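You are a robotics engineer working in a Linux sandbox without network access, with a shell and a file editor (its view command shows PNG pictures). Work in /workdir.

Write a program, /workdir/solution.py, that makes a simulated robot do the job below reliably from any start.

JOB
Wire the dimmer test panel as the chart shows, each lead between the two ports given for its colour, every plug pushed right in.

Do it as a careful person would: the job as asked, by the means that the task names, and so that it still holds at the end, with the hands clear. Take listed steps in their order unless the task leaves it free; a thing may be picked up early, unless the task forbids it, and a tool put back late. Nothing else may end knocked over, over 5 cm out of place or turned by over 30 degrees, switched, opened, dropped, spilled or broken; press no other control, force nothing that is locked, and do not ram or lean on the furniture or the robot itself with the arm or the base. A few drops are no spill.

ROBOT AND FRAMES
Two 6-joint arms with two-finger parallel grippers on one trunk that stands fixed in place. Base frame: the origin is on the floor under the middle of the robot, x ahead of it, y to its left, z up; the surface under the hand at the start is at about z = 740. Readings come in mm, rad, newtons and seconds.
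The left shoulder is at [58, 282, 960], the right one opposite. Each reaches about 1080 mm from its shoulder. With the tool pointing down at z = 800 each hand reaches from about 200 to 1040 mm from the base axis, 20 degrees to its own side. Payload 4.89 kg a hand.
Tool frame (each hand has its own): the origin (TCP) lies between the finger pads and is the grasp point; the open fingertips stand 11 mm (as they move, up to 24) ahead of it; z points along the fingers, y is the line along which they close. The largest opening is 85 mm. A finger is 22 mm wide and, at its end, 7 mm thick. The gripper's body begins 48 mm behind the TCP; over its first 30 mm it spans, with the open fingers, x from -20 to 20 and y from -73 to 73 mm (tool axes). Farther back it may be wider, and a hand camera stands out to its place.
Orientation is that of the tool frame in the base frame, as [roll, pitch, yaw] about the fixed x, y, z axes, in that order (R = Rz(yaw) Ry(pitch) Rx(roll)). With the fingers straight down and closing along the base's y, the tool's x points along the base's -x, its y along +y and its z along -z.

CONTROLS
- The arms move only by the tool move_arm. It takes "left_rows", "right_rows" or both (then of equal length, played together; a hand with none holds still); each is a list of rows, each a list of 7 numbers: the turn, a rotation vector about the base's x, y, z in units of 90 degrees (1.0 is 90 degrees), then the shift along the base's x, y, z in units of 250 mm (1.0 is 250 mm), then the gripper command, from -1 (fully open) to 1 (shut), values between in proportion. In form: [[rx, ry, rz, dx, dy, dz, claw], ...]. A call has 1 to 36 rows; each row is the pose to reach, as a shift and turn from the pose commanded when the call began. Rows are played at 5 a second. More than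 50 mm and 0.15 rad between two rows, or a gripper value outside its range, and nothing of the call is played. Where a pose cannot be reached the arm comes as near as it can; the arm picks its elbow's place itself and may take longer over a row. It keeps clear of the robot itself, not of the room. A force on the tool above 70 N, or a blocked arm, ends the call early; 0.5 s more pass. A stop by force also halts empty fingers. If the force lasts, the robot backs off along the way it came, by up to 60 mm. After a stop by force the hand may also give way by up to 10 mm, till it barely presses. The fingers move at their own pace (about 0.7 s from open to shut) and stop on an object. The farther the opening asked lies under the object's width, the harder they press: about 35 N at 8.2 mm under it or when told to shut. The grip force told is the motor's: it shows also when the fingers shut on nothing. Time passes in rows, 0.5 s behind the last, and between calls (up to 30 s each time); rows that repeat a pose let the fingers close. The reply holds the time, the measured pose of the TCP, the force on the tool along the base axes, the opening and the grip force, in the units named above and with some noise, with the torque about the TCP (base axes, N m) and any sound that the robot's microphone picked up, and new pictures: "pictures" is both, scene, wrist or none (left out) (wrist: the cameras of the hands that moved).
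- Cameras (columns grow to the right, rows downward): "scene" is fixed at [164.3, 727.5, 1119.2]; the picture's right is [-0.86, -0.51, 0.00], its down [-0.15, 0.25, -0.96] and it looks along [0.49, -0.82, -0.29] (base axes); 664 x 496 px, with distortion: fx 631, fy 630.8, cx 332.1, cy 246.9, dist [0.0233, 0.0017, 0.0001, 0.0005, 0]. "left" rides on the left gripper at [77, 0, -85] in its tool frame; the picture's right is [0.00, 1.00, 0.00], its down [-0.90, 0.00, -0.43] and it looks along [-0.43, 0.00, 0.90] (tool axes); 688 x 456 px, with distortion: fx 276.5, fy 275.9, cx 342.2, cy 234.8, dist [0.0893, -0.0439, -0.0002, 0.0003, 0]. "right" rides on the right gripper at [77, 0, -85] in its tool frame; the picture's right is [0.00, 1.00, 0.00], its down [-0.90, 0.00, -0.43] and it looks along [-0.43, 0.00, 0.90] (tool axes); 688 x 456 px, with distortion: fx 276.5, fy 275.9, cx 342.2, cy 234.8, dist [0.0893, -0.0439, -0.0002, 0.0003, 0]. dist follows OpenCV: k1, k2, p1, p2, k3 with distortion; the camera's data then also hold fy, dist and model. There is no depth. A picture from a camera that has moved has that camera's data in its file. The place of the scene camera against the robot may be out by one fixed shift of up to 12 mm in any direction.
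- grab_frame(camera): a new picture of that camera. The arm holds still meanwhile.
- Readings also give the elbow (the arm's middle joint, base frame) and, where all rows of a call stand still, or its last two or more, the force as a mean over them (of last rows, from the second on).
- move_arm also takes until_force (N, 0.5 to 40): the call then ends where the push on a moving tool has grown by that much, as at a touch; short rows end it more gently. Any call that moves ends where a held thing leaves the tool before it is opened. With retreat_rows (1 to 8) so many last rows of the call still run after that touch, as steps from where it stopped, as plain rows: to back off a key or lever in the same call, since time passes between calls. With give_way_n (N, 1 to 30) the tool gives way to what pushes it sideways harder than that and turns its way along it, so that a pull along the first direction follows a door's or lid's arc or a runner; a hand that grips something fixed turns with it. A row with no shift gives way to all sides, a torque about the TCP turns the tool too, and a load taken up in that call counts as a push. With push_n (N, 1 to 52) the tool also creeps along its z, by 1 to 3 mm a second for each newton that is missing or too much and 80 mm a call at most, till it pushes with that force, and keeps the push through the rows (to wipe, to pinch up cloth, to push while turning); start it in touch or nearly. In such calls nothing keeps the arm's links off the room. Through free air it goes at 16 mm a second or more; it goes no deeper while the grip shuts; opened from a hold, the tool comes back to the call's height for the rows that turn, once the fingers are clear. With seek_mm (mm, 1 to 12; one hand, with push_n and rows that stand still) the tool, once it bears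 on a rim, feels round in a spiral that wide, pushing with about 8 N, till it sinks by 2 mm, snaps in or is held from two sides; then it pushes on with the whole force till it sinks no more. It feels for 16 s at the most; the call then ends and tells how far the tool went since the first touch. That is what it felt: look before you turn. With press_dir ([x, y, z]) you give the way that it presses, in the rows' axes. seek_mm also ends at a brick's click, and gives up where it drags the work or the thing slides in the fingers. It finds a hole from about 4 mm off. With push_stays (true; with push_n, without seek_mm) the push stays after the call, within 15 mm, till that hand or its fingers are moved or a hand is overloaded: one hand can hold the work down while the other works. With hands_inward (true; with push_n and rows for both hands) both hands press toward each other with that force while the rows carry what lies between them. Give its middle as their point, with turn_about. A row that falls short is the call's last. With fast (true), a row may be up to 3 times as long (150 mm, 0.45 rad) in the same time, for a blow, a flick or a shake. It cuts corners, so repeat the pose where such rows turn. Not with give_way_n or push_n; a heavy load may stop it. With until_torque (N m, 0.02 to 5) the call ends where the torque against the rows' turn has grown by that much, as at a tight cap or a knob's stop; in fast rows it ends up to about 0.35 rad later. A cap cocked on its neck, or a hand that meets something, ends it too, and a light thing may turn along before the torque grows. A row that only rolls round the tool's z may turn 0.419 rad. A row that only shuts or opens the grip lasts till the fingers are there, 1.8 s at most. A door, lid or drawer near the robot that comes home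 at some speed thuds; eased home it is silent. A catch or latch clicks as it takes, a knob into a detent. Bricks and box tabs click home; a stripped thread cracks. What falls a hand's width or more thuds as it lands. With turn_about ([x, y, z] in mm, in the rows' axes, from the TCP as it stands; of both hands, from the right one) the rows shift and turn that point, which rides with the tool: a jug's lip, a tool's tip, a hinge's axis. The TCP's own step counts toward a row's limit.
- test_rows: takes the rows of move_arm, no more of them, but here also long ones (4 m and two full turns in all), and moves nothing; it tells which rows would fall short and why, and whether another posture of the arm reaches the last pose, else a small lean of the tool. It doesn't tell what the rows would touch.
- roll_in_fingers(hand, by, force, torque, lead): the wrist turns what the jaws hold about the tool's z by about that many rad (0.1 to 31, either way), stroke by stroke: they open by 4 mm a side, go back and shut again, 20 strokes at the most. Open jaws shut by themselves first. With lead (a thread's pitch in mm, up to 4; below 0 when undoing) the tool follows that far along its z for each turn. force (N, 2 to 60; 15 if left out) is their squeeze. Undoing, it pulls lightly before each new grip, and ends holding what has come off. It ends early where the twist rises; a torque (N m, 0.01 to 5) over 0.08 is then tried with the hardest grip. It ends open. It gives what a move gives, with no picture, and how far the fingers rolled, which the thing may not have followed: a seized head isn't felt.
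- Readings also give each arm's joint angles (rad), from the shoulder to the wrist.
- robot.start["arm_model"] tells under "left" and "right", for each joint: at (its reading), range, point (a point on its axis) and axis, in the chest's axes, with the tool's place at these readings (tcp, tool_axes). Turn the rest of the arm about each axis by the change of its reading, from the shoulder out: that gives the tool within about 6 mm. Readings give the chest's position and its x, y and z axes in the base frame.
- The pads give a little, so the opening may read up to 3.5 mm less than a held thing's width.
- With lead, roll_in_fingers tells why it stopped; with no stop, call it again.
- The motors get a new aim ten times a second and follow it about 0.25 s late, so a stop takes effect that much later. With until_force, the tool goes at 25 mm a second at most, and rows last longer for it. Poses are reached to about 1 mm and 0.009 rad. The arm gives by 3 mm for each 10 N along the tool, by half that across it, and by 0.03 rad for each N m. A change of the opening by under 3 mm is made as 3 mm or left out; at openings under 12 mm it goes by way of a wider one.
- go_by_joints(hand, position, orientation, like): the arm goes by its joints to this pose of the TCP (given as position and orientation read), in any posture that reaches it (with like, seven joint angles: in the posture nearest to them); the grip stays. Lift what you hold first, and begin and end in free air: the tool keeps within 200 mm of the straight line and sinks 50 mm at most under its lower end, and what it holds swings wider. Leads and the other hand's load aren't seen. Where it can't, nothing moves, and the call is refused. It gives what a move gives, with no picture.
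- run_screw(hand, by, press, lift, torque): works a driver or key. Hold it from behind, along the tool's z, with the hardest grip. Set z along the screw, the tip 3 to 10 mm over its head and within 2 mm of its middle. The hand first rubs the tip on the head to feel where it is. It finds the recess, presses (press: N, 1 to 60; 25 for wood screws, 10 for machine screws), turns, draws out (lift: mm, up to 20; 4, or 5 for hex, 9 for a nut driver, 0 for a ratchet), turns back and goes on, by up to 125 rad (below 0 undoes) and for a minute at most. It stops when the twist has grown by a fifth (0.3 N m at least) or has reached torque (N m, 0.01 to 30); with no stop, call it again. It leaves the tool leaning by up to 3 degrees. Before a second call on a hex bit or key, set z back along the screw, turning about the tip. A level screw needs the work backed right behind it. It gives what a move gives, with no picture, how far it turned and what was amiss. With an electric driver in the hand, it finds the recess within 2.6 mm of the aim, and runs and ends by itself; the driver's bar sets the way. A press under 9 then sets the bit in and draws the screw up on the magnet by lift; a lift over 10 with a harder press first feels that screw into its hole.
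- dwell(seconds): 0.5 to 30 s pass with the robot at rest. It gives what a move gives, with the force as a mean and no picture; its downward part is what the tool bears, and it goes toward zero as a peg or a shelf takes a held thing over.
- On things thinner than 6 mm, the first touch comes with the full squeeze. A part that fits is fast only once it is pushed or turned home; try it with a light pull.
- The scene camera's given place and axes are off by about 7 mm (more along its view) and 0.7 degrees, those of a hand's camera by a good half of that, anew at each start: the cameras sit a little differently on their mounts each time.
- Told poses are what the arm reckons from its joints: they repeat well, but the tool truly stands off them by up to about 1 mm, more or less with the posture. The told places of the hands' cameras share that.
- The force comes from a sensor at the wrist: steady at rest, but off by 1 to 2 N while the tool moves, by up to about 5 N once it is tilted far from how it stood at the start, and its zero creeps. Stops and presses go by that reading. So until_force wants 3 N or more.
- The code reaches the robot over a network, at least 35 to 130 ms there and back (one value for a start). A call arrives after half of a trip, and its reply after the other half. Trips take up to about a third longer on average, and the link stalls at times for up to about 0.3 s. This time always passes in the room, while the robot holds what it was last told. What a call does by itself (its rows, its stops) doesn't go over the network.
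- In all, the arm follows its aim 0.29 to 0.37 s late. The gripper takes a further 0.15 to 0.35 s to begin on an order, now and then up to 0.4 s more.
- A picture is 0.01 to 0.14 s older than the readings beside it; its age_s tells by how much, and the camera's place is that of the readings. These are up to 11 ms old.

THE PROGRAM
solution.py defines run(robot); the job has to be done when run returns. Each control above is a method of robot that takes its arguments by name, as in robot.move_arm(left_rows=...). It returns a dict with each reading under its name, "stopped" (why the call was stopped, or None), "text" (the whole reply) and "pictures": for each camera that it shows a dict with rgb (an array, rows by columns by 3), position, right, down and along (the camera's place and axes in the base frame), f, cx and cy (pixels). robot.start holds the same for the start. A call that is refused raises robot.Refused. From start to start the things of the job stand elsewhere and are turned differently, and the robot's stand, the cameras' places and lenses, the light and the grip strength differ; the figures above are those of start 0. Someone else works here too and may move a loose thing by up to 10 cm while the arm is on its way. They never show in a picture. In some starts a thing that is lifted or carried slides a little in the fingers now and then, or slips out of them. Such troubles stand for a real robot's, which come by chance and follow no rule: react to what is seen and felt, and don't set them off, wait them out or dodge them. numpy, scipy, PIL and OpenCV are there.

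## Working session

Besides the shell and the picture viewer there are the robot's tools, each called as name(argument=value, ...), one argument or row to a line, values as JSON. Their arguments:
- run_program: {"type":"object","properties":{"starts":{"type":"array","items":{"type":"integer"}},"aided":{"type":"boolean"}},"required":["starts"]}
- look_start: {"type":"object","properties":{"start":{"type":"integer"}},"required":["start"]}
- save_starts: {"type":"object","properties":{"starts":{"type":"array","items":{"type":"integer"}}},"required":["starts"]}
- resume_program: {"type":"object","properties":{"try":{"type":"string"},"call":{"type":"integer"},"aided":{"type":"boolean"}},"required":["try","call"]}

Start 0 reads:
clock: 0.0
left_position: [662.9, 277.6, 1021.7]
left_orientation: [-3.141, 0.0, -3.142]
left_wrist_force: [0.0, 0.0, 0.0]
left_moment: [0.0, 0.0, 0.0]
left_grip_width: 85.1
left_grasp_force: 0.1
left_joint angles: [0.014, 0.302, 0.0, 1.532, 1.834, 1.571, 0.014]
left_elbow: [186.1, 411.1, 1366.0]
right_position: [665.9, -284.6, 1043.0]
right_orientation: [-3.141, 0.0, 3.141]
right_wrist_force: [0.0, 0.0, 0.0]
right_moment: [0.0, 0.0, 0.0]
right_grip_width: 85.1
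right_grasp_force: 0.0
right_joint angles: [0.003, 0.293, 0.0, 1.487, 1.78, 1.571, 0.003]
right_elbow: [182.9, -413.0, 1367.2]
chest position: [-0.1, 0.0, 960.0]
chest axes: [[1.0, 0.0, 0.0], [0.0, 1.0, 0.0], [0.0, 0.0, 1.0]]
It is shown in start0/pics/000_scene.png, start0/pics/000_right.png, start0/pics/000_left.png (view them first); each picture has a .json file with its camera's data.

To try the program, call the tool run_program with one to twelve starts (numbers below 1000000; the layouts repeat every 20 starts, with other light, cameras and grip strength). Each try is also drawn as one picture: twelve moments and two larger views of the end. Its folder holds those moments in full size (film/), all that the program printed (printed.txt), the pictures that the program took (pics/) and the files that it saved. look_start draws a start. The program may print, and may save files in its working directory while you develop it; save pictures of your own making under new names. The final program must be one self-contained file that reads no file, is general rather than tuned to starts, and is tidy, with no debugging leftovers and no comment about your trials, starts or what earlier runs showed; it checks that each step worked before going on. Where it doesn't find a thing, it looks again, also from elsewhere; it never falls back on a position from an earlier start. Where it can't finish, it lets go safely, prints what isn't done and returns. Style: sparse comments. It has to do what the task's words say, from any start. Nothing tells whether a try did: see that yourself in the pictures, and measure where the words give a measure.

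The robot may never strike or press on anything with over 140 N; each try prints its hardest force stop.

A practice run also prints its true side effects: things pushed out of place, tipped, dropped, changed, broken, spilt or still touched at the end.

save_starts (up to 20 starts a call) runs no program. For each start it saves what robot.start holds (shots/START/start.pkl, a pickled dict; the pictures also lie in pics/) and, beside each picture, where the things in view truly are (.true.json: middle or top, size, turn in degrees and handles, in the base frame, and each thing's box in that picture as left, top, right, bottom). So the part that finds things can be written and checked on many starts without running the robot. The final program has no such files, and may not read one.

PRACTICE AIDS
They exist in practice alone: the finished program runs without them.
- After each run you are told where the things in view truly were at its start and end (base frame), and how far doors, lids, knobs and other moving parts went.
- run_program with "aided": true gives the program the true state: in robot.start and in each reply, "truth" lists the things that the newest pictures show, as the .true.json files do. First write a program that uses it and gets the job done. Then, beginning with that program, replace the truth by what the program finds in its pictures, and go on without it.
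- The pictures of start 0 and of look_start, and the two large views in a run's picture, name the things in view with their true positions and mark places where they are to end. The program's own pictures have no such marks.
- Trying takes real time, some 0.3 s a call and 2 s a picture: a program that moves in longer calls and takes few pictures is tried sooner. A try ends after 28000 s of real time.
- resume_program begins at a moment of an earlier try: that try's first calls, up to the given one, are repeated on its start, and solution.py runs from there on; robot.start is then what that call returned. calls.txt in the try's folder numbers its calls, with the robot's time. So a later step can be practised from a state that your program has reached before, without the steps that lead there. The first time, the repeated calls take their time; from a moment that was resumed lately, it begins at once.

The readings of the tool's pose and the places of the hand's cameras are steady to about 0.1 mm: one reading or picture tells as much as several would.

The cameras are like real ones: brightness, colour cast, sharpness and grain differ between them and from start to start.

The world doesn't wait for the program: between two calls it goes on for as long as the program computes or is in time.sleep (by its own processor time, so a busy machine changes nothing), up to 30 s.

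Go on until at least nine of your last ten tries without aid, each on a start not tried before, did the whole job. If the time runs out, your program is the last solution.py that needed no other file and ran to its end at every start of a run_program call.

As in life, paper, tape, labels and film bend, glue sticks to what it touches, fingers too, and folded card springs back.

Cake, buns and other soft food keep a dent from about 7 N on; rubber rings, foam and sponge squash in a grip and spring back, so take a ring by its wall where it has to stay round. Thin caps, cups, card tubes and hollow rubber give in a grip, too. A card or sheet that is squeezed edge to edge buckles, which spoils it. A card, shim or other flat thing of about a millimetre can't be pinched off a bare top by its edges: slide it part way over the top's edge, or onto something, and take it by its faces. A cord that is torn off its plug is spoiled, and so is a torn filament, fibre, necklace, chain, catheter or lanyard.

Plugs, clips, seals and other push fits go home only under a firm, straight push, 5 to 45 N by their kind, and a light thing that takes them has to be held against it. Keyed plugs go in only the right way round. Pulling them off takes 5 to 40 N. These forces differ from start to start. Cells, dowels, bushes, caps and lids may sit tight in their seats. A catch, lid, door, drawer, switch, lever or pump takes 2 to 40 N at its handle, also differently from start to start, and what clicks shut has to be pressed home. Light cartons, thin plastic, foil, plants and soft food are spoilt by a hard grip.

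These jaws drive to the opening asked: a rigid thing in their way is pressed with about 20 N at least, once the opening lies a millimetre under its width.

```bash
cd /workdir; ls -laR . | head -50; cat start0/pics/*.json; nproc; free -g; python3 -c "import cv2, scipy, numpy; print(cv2.__version__, scipy.__version__, numpy.__version__)"
```

```text
.:
total 16
drwxr-xr-x  4 agent agent 4096 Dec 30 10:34 .
drwxr-xr-x 22 root  root  4096 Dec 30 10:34 ..
drwxr-xr-x  2 agent agent 4096 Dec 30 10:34 pics
drwxr-xr-x  3 agent agent 4096 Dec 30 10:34 start0

./pics:
total 8
drwxr-xr-x 2 agent agent 4096 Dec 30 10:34 .
drwxr-xr-x 4 agent agent 4096 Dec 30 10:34 ..

./start0:
total 12
drwxr-xr-x 3 agent agent 4096 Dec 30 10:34 .
drwxr-xr-x 4 agent agent 4096 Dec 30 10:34 ..
drwxr-xr-x 2 agent agent 4096 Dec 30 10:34 pics

./start0/pics:
total 1364
drwxr-xr-x 2 agent agent   4096 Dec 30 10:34 .
drwxr-xr-x 3 agent agent   4096 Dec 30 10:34 ..
-rw-r--r-- 1 agent agent    271 Jan  1  1970 000_left.json
-rw-r--r-- 1 agent agent 406098 Jan  1  1970 000_left.png
-rw-r--r-- 1 agent agent    274 Jan  1  1970 000_right.json
-rw-r--r-- 1 agent agent 440120 Jan  1  1970 000_right.png
-rw-r--r-- 1 agent agent    273 Jan  1  1970 000_scene.json
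-rw-r--r-- 1 agent agent 522723 Jan  1  1970 000_scene.png
{"position": [586.2, 277.4, 1106.3], "right": [0.0003, 1.0, 0.0001], "down": [0.903, -0.0003, 0.4296], "along": [0.4296, -0.0001, -0.903], "f": 276.5, "cx": 342.2, "cy": 234.8, "fy": 275.9, "dist": [0.0893, -0.0439, -0.0002, 0.0003, 0], "model": "radial", "age_s": 0.028}{"position": [589.0, -284.5, 1127.7], "right": [0.0011, 1.0, 0.0003], "down": [0.9031, -0.0011, 0.4295], "along": [0.4295, -0.0003, -0.9031], "f": 276.5, "cx": 342.2, "cy": 234.8, "fy": 275.9, "dist": [0.0893, -0.0439, -0.0002, 0.0003, 0], "model": "radial", "age_s": 0.039}{"position": [164.3, 727.5, 1119.2], "right": [-0.8602, -0.5099, 0.0], "down": [-0.1481, 0.2499, -0.9569], "along": [0.4879, -0.8231, -0.2905], "f": 631.0, "cx": 332.1, "cy": 246.9, "fy": 630.8, "dist": [0.0233, 0.0017, 0.0001, 0.0005, 0], "model": "radial", "age_s": 0.07}2
               total        used        free      shared  buff/cache   available
Mem:               3           0           3           0           0           3
Swap:              0           0           0
4.12.0 1.16.1 2.3.5
```

View /workdir/start0/pics/000_scene.png

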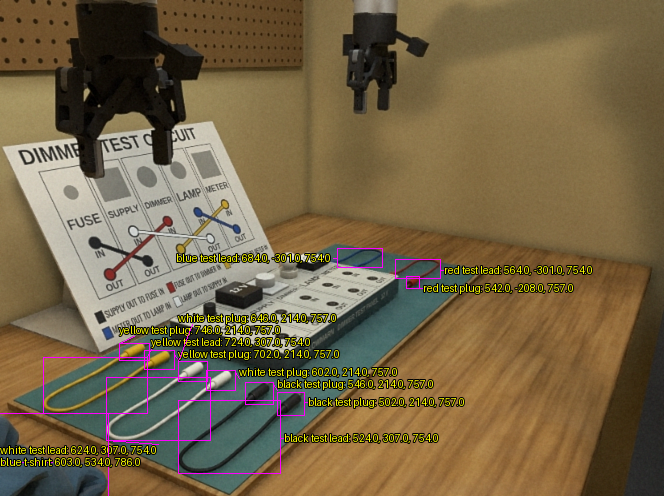

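View /workdir/start0/pics/000_right.png

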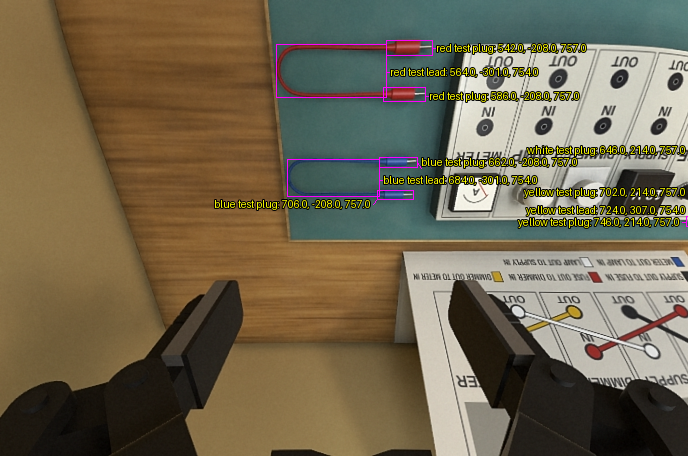

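View /workdir/start0/pics/000_left.png

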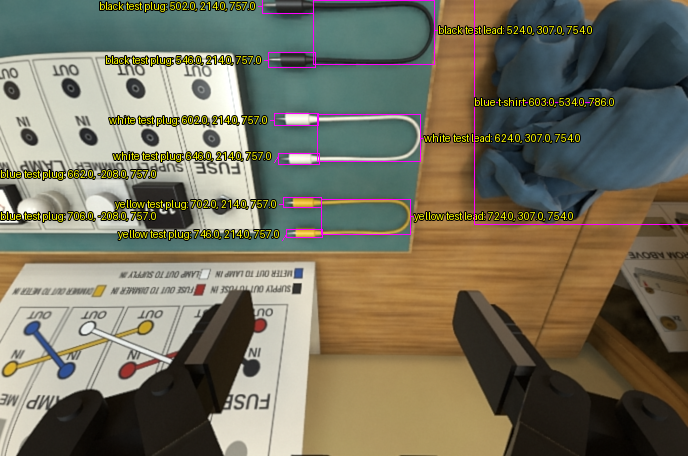

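save_starts(
  starts=[0,1,2,3,4,5,6,7,8,9,10,11,12,13,14,15,16,17,18,19],
)

```text
shots/0: start.pkl, pics/000_scene.true.json, pics/000_right.true.json, pics/000_left.true.json
shots/1: start.pkl, pics/000_scene.true.json, pics/000_right.true.json, pics/000_left.true.json
shots/2: start.pkl, pics/000_scene.true.json, pics/000_right.true.json, pics/000_left.true.json
shots/3: start.pkl, pics/000_scene.true.json, pics/000_right.true.json, pics/000_left.true.json
shots/4: start.pkl, pics/000_scene.true.json, pics/000_right.true.json, pics/000_left.true.json
shots/5: start.pkl, pics/000_scene.true.json, pics/000_right.true.json, pics/000_left.true.json
shots/6: start.pkl, pics/000_scene.true.json, pics/000_right.true.json, pics/000_left.true.json
shots/7: start.pkl, pics/000_scene.true.json, pics/000_right.true.json, pics/000_left.true.json
shots/8: start.pkl, pics/000_scene.true.json, pics/000_right.true.json, pics/000_left.true.json
shots/9: start.pkl, pics/000_scene.true.json, pics/000_right.true.json, pics/000_left.true.json
shots/10: start.pkl, pics/000_scene.true.json, pics/000_right.true.json, pics/000_left.true.json
shots/11: start.pkl, pics/000_scene.true.json, pics/000_right.true.json, pics/000_left.true.json
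shots/12: start.pkl, pics/000_scene.true.json, pics/000_right.true.json, pics/000_left.true.json
shots/13: start.pkl, pics/000_scene.true.json, pics/000_right.true.json, pics/000_left.true.json
shots/14: start.pkl, pics/000_scene.true.json, pics/000_right.true.json, pics/000_left.true.json
shots/15: start.pkl, pics/000_scene.true.json, pics/000_right.true.json, pics/000_left.true.json
shots/16: start.pkl, pics/000_scene.true.json, pics/000_right.true.json, pics/000_left.true.json
shots/17: start.pkl, pics/000_scene.true.json, pics/000_right.true.json, pics/000_left.true.json
shots/18: start.pkl, pics/000_scene.true.json, pics/000_right.true.json, pics/000_left.true.json
shots/19: start.pkl, pics/000_scene.true.json, pics/000_right.true.json, pics/000_left.true.json
```

```bash
cd /workdir; ls shots/0 shots/0/pics; cat shots/0/pics/000_left.true.json; echo; python3 -c "
import pickle
d=pickle.load(open('shots/0/start.pkl','rb'))
for k,v in d.items():
    if k=='pictures':
        for c,p in v.items(): print(c,{a:(b if a!='rgb' else b.shape) for a,b in p.items()})
    else: print(k,v)
"
python3 -c "
import pickle,cv2,numpy as np
for part in range(4):
  rows=[]
  for s in range(part*5,part*5+5):
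    d=pickle.load(open(f'shots/{s}/start.pkl','rb'))
    r=[]
    for c in ['scene','right','left']:
        im=d['pictures'][c]['rgb'][:,:,::-1]
        print(s,c,im.shape,d['pictures'][c]['f'],np.round(d['pictures'][c]['position']),d['left_position'] if c=='scene' else '')
        r.append(cv2.resize(im,(600,400)))
    rows.append(np.hstack(r))
  cv2.imwrite(f'pics/m{part}.png',np.vstack(rows))
"
```

```text
shots/0:
pics
start.pkl

shots/0/pics:
000_left.json
000_left.png
000_left.true.json
000_right.json
000_right.png
000_right.true.json
000_scene.json
000_scene.png
000_scene.true.json
{"time_s": 0.0, "things": [{"name": "black test lead", "centre": [524.0, 307.0, 754.0], "corners": [[507.0, 355.0, 753.0], [502.0, 242.0, 757.0], [546.0, 242.0, 757.0], [540.0, 355.0, 753.0]], "top_z": 757.0, "box": [313, 0, 434, 64]}, {"name": "black test plug", "centre": [502.0, 214.0, 757.0], "size": [12.0, 12.0, 40.0], "yaw": 171.0, "tilt": 90, "foot_top_z": [751.0, 763.0], "box": [262, -3, 313, 13]}, {"name": "black test plug", "centre": [546.0, 214.0, 757.0], "size": [12.0, 12.0, 40.0], "yaw": 4.0, "tilt": 90, "foot_top_z": [751.0, 763.0], "box": [268, 52, 315, 67]}, {"name": "red test lead", "centre": [564.0, -301.0, 754.0], "corners": [[542.0, -236.0, 757.0], [547.0, -349.0, 753.0], [577.0, -352.0, 753.0], [586.0, -236.0, 757.0]], "top_z": 757.0}, {"name": "red test plug", "centre": [542.0, -208.0, 757.0], "size": [12.0, 12.0, 40.0], "yaw": 15.0, "tilt": 90, "foot_top_z": [751.0, 763.0]}, {"name": "red test plug", "centre": [586.0, -208.0, 757.0], "size": [12.0, 12.0, 40.0], "yaw": 168.0, "tilt": 90, "foot_top_z": [751.0, 763.0]}, {"name": "yellow test lead", "centre": [724.0, 307.0, 754.0], "corners": [[707.0, 355.0, 753.0], [702.0, 242.0, 757.0], [746.0, 242.0, 757.0], [741.0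, 355.0, 753.0]], "top_z": 757.0, "box": [321, 199, 410, 234]}, {"name": "yellow test plug", "centre": [702.0, 214.0, 757.0], "size": [12.0, 12.0, 40.0], "yaw": 173.0, "tilt": 90, "foot_top_z": [751.0, 763.0], "box": [283, 197, 321, 207]}, {"name": "yellow test plug", "centre": [746.0, 214.0, 757.0], "size": [12.0, 12.0, 40.0], "yaw": 6.0, "tilt": 90, "foot_top_z": [751.0, 763.0], "box": [286, 229, 322, 237]}, {"name": "blue test lead", "centre": [684.0, -301.0, 754.0], "corners": [[662.0, -236.0, 757.0], [667.0, -349.0, 753.0], [701.0, -349.0, 753.0], [706.0, -236.0, 757.0]], "top_z": 757.0}, {"name": "blue test plug", "centre": [662.0, -208.0, 757.0], "size": [12.0, 12.0, 40.0], "yaw": 14.0, "tilt": 90, "foot_top_z": [751.0, 763.0], "box": [-44, 166, -32, 178]}, {"name": "blue test plug", "centre": [706.0, -208.0, 757.0], "size": [12.0, 12.0, 40.0], "yaw": 16.0, "tilt": 90, "foot_top_z": [751.0, 763.0], "box": [-45, 200, -24, 210]}, {"name": "white test lead", "centre": [624.0, 307.0, 754.0], "corners": [[607.0, 355.0, 753.0], [602.0, 242.0, 757.0], [646.0, 242.0, 757.0], [640.0, 355.0, 753.0]], "top_z": 757.0, "box": [317, 114, 420, 161]}, {"name": "white test plug", "centre": [602.0, 214.0, 757.0], "size": [12.0, 12.0, 40.0], "yaw": 171.0, "tilt": 90, "foot_top_z": [751.0, 763.0], "box": [274, 113, 318, 125]}, {"name": "white test plug", "centre": [646.0, 214.0, 757.0], "size": [12.0, 12.0, 40.0], "yaw": 4.0, "tilt": 90, "foot_top_z": [751.0, 763.0], "box": [278, 153, 319, 164]}, {"name": "blue t-shirt", "centre": [603.0, 534.0, 786.0], "corners": [[501.0, 439.0, 755.0], [698.0, 454.0, 745.0], [720.0, 580.0, 749.0], [517.0, 622.0, 808.0]], "top_z": 881.0, "own_corners": [[561.0, 436.0, 742.0], [579.0, 468.0, 741.0], [642.0, 437.0, 770.0], [629.0, 438.0, 744.0]], "lies_open":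 0.12, "neck": [624.0, 593.0, 819.0], "box": [474, -16, 730, 224]}]}
stopped None
text clock: 0.0
left_position: [662.9, 277.6, 1021.7]
left_orientation: [-3.141, 0.0, -3.142]
left_wrist_force: [0.0, 0.0, 0.0]
left_moment: [0.0, 0.0, 0.0]
left_grip_width: 85.1
left_grasp_force: 0.1
left_joint angles: [0.014, 0.302, 0.0, 1.532, 1.834, 1.571, 0.014]
left_elbow: [186.1, 411.1, 1366.0]
right_position: [665.9, -284.6, 1043.0]
right_orientation: [-3.141, 0.0, 3.141]
right_wrist_force: [0.0, 0.0, 0.0]
right_moment: [0.0, 0.0, 0.0]
right_grip_width: 85.1
right_grasp_force: 0.0
right_joint angles: [0.003, 0.293, 0.0, 1.487, 1.78, 1.571, 0.003]
right_elbow: [182.9, -413.0, 1367.2]
chest position: [-0.1, 0.0, 960.0]
chest axes: [[1.0, 0.0, 0.0], [0.0, 1.0, 0.0], [0.0, 0.0, 1.0]]
clock 0.0
left_position [662.9, 277.6, 1021.7]
left_orientation [-3.141, 0.0, -3.142]
left_wrist_force [0.0, 0.0, 0.0]
left_moment [0.0, 0.0, 0.0]
left_grip_width 85.1
left_grasp_force 0.1
left_joint angles [0.014, 0.302, 0.0, 1.532, 1.834, 1.571, 0.014]
left_elbow [186.1, 411.1, 1366.0]
right_position [665.9, -284.6, 1043.0]
right_orientation [-3.141, 0.0, 3.141]
right_wrist_force [0.0, 0.0, 0.0]
right_moment [0.0, 0.0, 0.0]
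right_grip_width 85.1
right_grasp_force 0.0
right_joint angles [0.003, 0.293, 0.0, 1.487, 1.78, 1.571, 0.003]
right_elbow [182.9, -413.0, 1367.2]
chest position [-0.1, 0.0, 960.0]
chest axes [[1.0, 0.0, 0.0], [0.0, 1.0, 0.0], [0.0, 0.0, 1.0]]
scene {'position': array([ 164.3,  727.5, 1119.2]), 'right': array([-0.8602, -0.5099,  0.    ]), 'down': array([-0.1481,  0.2499, -0.9569]), 'along': array([ 0.4879, -0.8231, -0.2905]), 'f': 631.0, 'cx': 332.1, 'cy': 246.9, 'fy': 630.8, 'dist': array([0.0233, 0.0017, 0.0001, 0.0005, 0.    ]), 'model': 'radial', 'age_s': 0.07, 'rgb': (496, 664, 3)}
right {'position': array([ 589. , -284.5, 1127.7]), 'right': array([1.1e-03, 1.0e+00, 3.0e-04]), 'down': array([ 0.9031, -0.0011,  0.4295]), 'along': array([ 4.295e-01, -3.000e-04, -9.031e-01]), 'f': 276.5, 'cx': 342.2, 'cy': 234.8, 'fy': 275.9, 'dist': array([ 0.0893, -0.0439, -0.0002,  0.0003,  0.    ]), 'model': 'radial', 'age_s': 0.039, 'rgb': (456, 688, 3)}
left {'position': array([ 586.2,  277.4, 1106.3]), 'right': array([3.e-04, 1.e+00, 1.e-04]), 'down': array([ 9.030e-01, -3.000e-04,  4.296e-01]), 'along': array([ 4.296e-01, -1.000e-04, -9.030e-01]), 'f': 276.5, 'cx': 342.2, 'cy': 234.8, 'fy': 275.9, 'dist': array([ 0.0893, -0.0439, -0.0002,  0.0003,  0.    ]), 'model': 'radial', 'age_s': 0.028, 'rgb': (456, 688, 3)}
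arm_model {'left': {'at': [0.01361, 0.30159, 0.0, 1.53275, 1.83434, 1.57027, 0.01396], 'range': [[-2.96706, 2.96706], [-1.65806, 1.95477], [0.0, 0.0], [0.03491, 2.86234], [-1.15192, 4.76475], [-2.96706, 2.96706], [-3.05433, 3.05433]], 'point': [[60.0, 420.0, 0.0], [58.1, 282.0, 0.0], [58.1, 282.0, 0.0], [186.1, 411.3, 405.8], [564.5, 406.1, 303.7], [562.8, 279.1, 303.7], [662.8, 277.7, 203.7]], 'axis': [[0.0, 0.0, -1.0], [0.0137, 0.9999, 0.0], [0.0, 0.0, 0.0], [0.0137, 0.9999, 0.0], [-0.0137, -0.9999, 0.0], [0.9999, -0.0137, 0.0], [0.0, 0.0005, 1.0]], 'slides': [False, False, False, False, False, False, False], 'tcp': [662.8, 277.6, 61.7], 'tool_axes': [[-1.0, -0.0003, 0.0], [-0.0003, 1.0, -0.0005], [0.0, -0.0005, -1.0]]}, 'right': {'at': [0.00279, 0.29304, 0.0, 1.48772, 1.78058, 1.57097, 0.00314], 'range': [[-2.96706, 2.96706], [-1.65806, 1.95477], [0.0, 0.0], [0.03491, 2.86234], [-1.15192, 4.76475], [-2.96706, 2.96706], [-3.05433, 3.05433]], 'point': [[60.0, -420.0, 0.0], [59.6, -282.0, 0.0], [59.6, -282.0, 0.0], [182.8, -412.7, 406.9], [566.2, -411.6, 325.2], [565.8, -284.6, 325.2], [665.8, -284.4, 225.2]], 'axis': [[0.0, 0.0, 1.0], [-0.0027, 1.0, 0.0], [0.0, 0.0, 0.0], [-0.0027, 1.0, 0.0], [0.0027, -1.0, 0.0], [-1.0, -0.0027, 0.0002], [-0.0002, -0.0002, -1.0]], 'slides': [False, False, False, False, False, False, False], 'tcp': [665.8, -284.4, 83.1], 'tool_axes': [[-1.0, 0.0004, 0.0002], [0.0004, 1.0, -0.0002], [-0.0002, -0.0002, -1.0]]}}
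0 scene (496, 664, 3) 631.0 [ 164.  728. 1119.] [662.9, 277.6, 1021.7]
0 right (456, 688, 3) 276.5 [ 589. -284. 1128.] 
0 left (456, 688, 3) 276.5 [ 586.  277. 1106.] 
1 scene (496, 664, 3) 658.8 [ 212. -431. 1574.] [487.3, 276.7, 1106.2]
1 right (456, 688, 3) 276.5 [ 556. -249. 1123.] 
1 left (456, 688, 3) 276.5 [ 411.  277. 1191.] 
2 scene (496, 664, 3) 642.6 [ 203.  759. 1198.] [680.0, 370.1, 1026.4]
2 right (456, 688, 3) 276.5 [ 490. -246. 1132.] 
2 left (456, 688, 3) 276.5 [ 603.  370. 1111.] 
3 scene (496, 664, 3) 656.3 [ 342.  732. 1111.] [516.2, 217.4, 1030.7]
3 right (456, 688, 3) 276.5 [ 450. -192. 1161.] 
3 left (456, 688, 3) 276.5 [ 440.  218. 1115.] 
4 scene (496, 664, 3) 634.9 [ 159.  680. 1340.] [633.1, 378.7, 1037.8]
4 right (456, 688, 3) 276.5 [ 446. -202. 1110.] 
4 left (456, 688, 3) 276.5 [ 556.  379. 1122.] 
5 scene (496, 664, 3) 631.1 [  68.  647. 1189.] [596.8, 309.1, 1004.0]
5 right (456, 688, 3) 276.5 [ 532. -240. 1091.] 
5 left (456, 688, 3) 276.5 [ 520.  309. 1089.] 
6 scene (496, 664, 3) 658.8 [  39.  617. 1267.] [661.9, 357.0, 1071.2]
6 right (456, 688, 3) 276.5 [ 540. -177. 1176.] 
6 left (456, 688, 3) 276.5 [ 585.  357. 1156.] 
7 scene (496, 664, 3) 658.8 [ 231.  699. 1390.] [678.3, 392.8, 1037.2]
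7 right (456, 688, 3) 276.5 [ 443. -210. 1145.] 
7 left (456, 688, 3) 276.5 [ 602.  393. 1122.] 
8 scene (496, 664, 3) 658.8 [ -35.  658. 1143.] [655.4, 405.6, 1034.4]
8 right (456, 688, 3) 276.5 [ 595. -251. 1120.] 
8 left (456, 688, 3) 276.5 [ 578.  405. 1119.] 
9 scene (496, 664, 3) 611.8 [ 204.  715. 1236.] [604.1, 335.3, 1097.0]
9 right (456, 688, 3) 276.5 [ 475. -226. 1171.] 
9 left (456, 688, 3) 276.5 [ 527.  336. 1182.] 
10 scene (496, 664, 3) 658.8 [ -21.  588. 1147.] [721.0, 326.4, 1004.5]
10 right (456, 688, 3) 276.5 [ 502. -147. 1109.] 
10 left (456, 688, 3) 276.5 [ 644.  326. 1089.] 
11 scene (496, 664, 3) 658.8 [ -42.  552. 1185.] [517.4, 318.5, 1099.9]
11 right (456, 688, 3) 276.5 [ 586. -287. 1178.] 
11 left (456, 688, 3) 276.5 [ 440.  319. 1184.] 
12 scene (496, 664, 3) 658.8 [  -8.  558. 1259.] [526.5, 339.9, 1023.6]
12 right (456, 688, 3) 276.5 [ 464. -150. 1151.] 
12 left (456, 688, 3) 276.5 [ 450.  340. 1108.] 
13 scene (496, 664, 3) 658.3 [ 219.  783. 1107.] [692.4, 357.1, 1062.5]
13 right (456, 688, 3) 276.5 [ 547. -180. 1159.] 
13 left (456, 688, 3) 276.5 [ 615.  357. 1147.] 
14 scene (496, 664, 3) 624.7 [ 389.  780. 1204.] [531.7, 269.3, 1078.5]
14 right (456, 688, 3) 276.5 [ 465. -140. 1171.] 
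14 left (456, 688, 3) 276.5 [ 455.  270. 1163.] 
15 scene (496, 664, 3) 636.5 [ 170.  729. 1198.] [670.4, 353.1, 1034.1]
15 right (456, 688, 3) 276.5 [ 451. -188. 1156.] 
15 left (456, 688, 3) 276.5 [ 594.  353. 1118.] 
16 scene (496, 664, 3) 656.7 [  26.  602. 1219.] [629.6, 276.7, 1082.4]
16 right (456, 688, 3) 276.5 [ 546. -210. 1151.] 
16 left (456, 688, 3) 276.5 [ 553.  277. 1166.] 
17 scene (496, 664, 3) 598.2 [ 210.  -19. 1720.] [688.1, 390.0, 1039.2]
17 right (456, 688, 3) 276.5 [ 517. -158. 1168.] 
17 left (456, 688, 3) 276.5 [ 612.  390. 1124.] 
18 scene (496, 664, 3) 596.9 [ 195.  642. 1352.] [620.0, 262.0, 1045.4]
18 right (456, 688, 3) 276.5 [ 448. -196. 1167.] 
18 left (456, 688, 3) 276.5 [ 543.  262. 1130.] 
19 scene (496, 664, 3) 611.8 [ 198.  653. 1338.] [500.6, 252.8, 1069.9]
19 right (456, 688, 3) 276.5 [ 578. -243. 1087.] 
19 left (456, 688, 3) 276.5 [ 424.  252. 1154.] 
```

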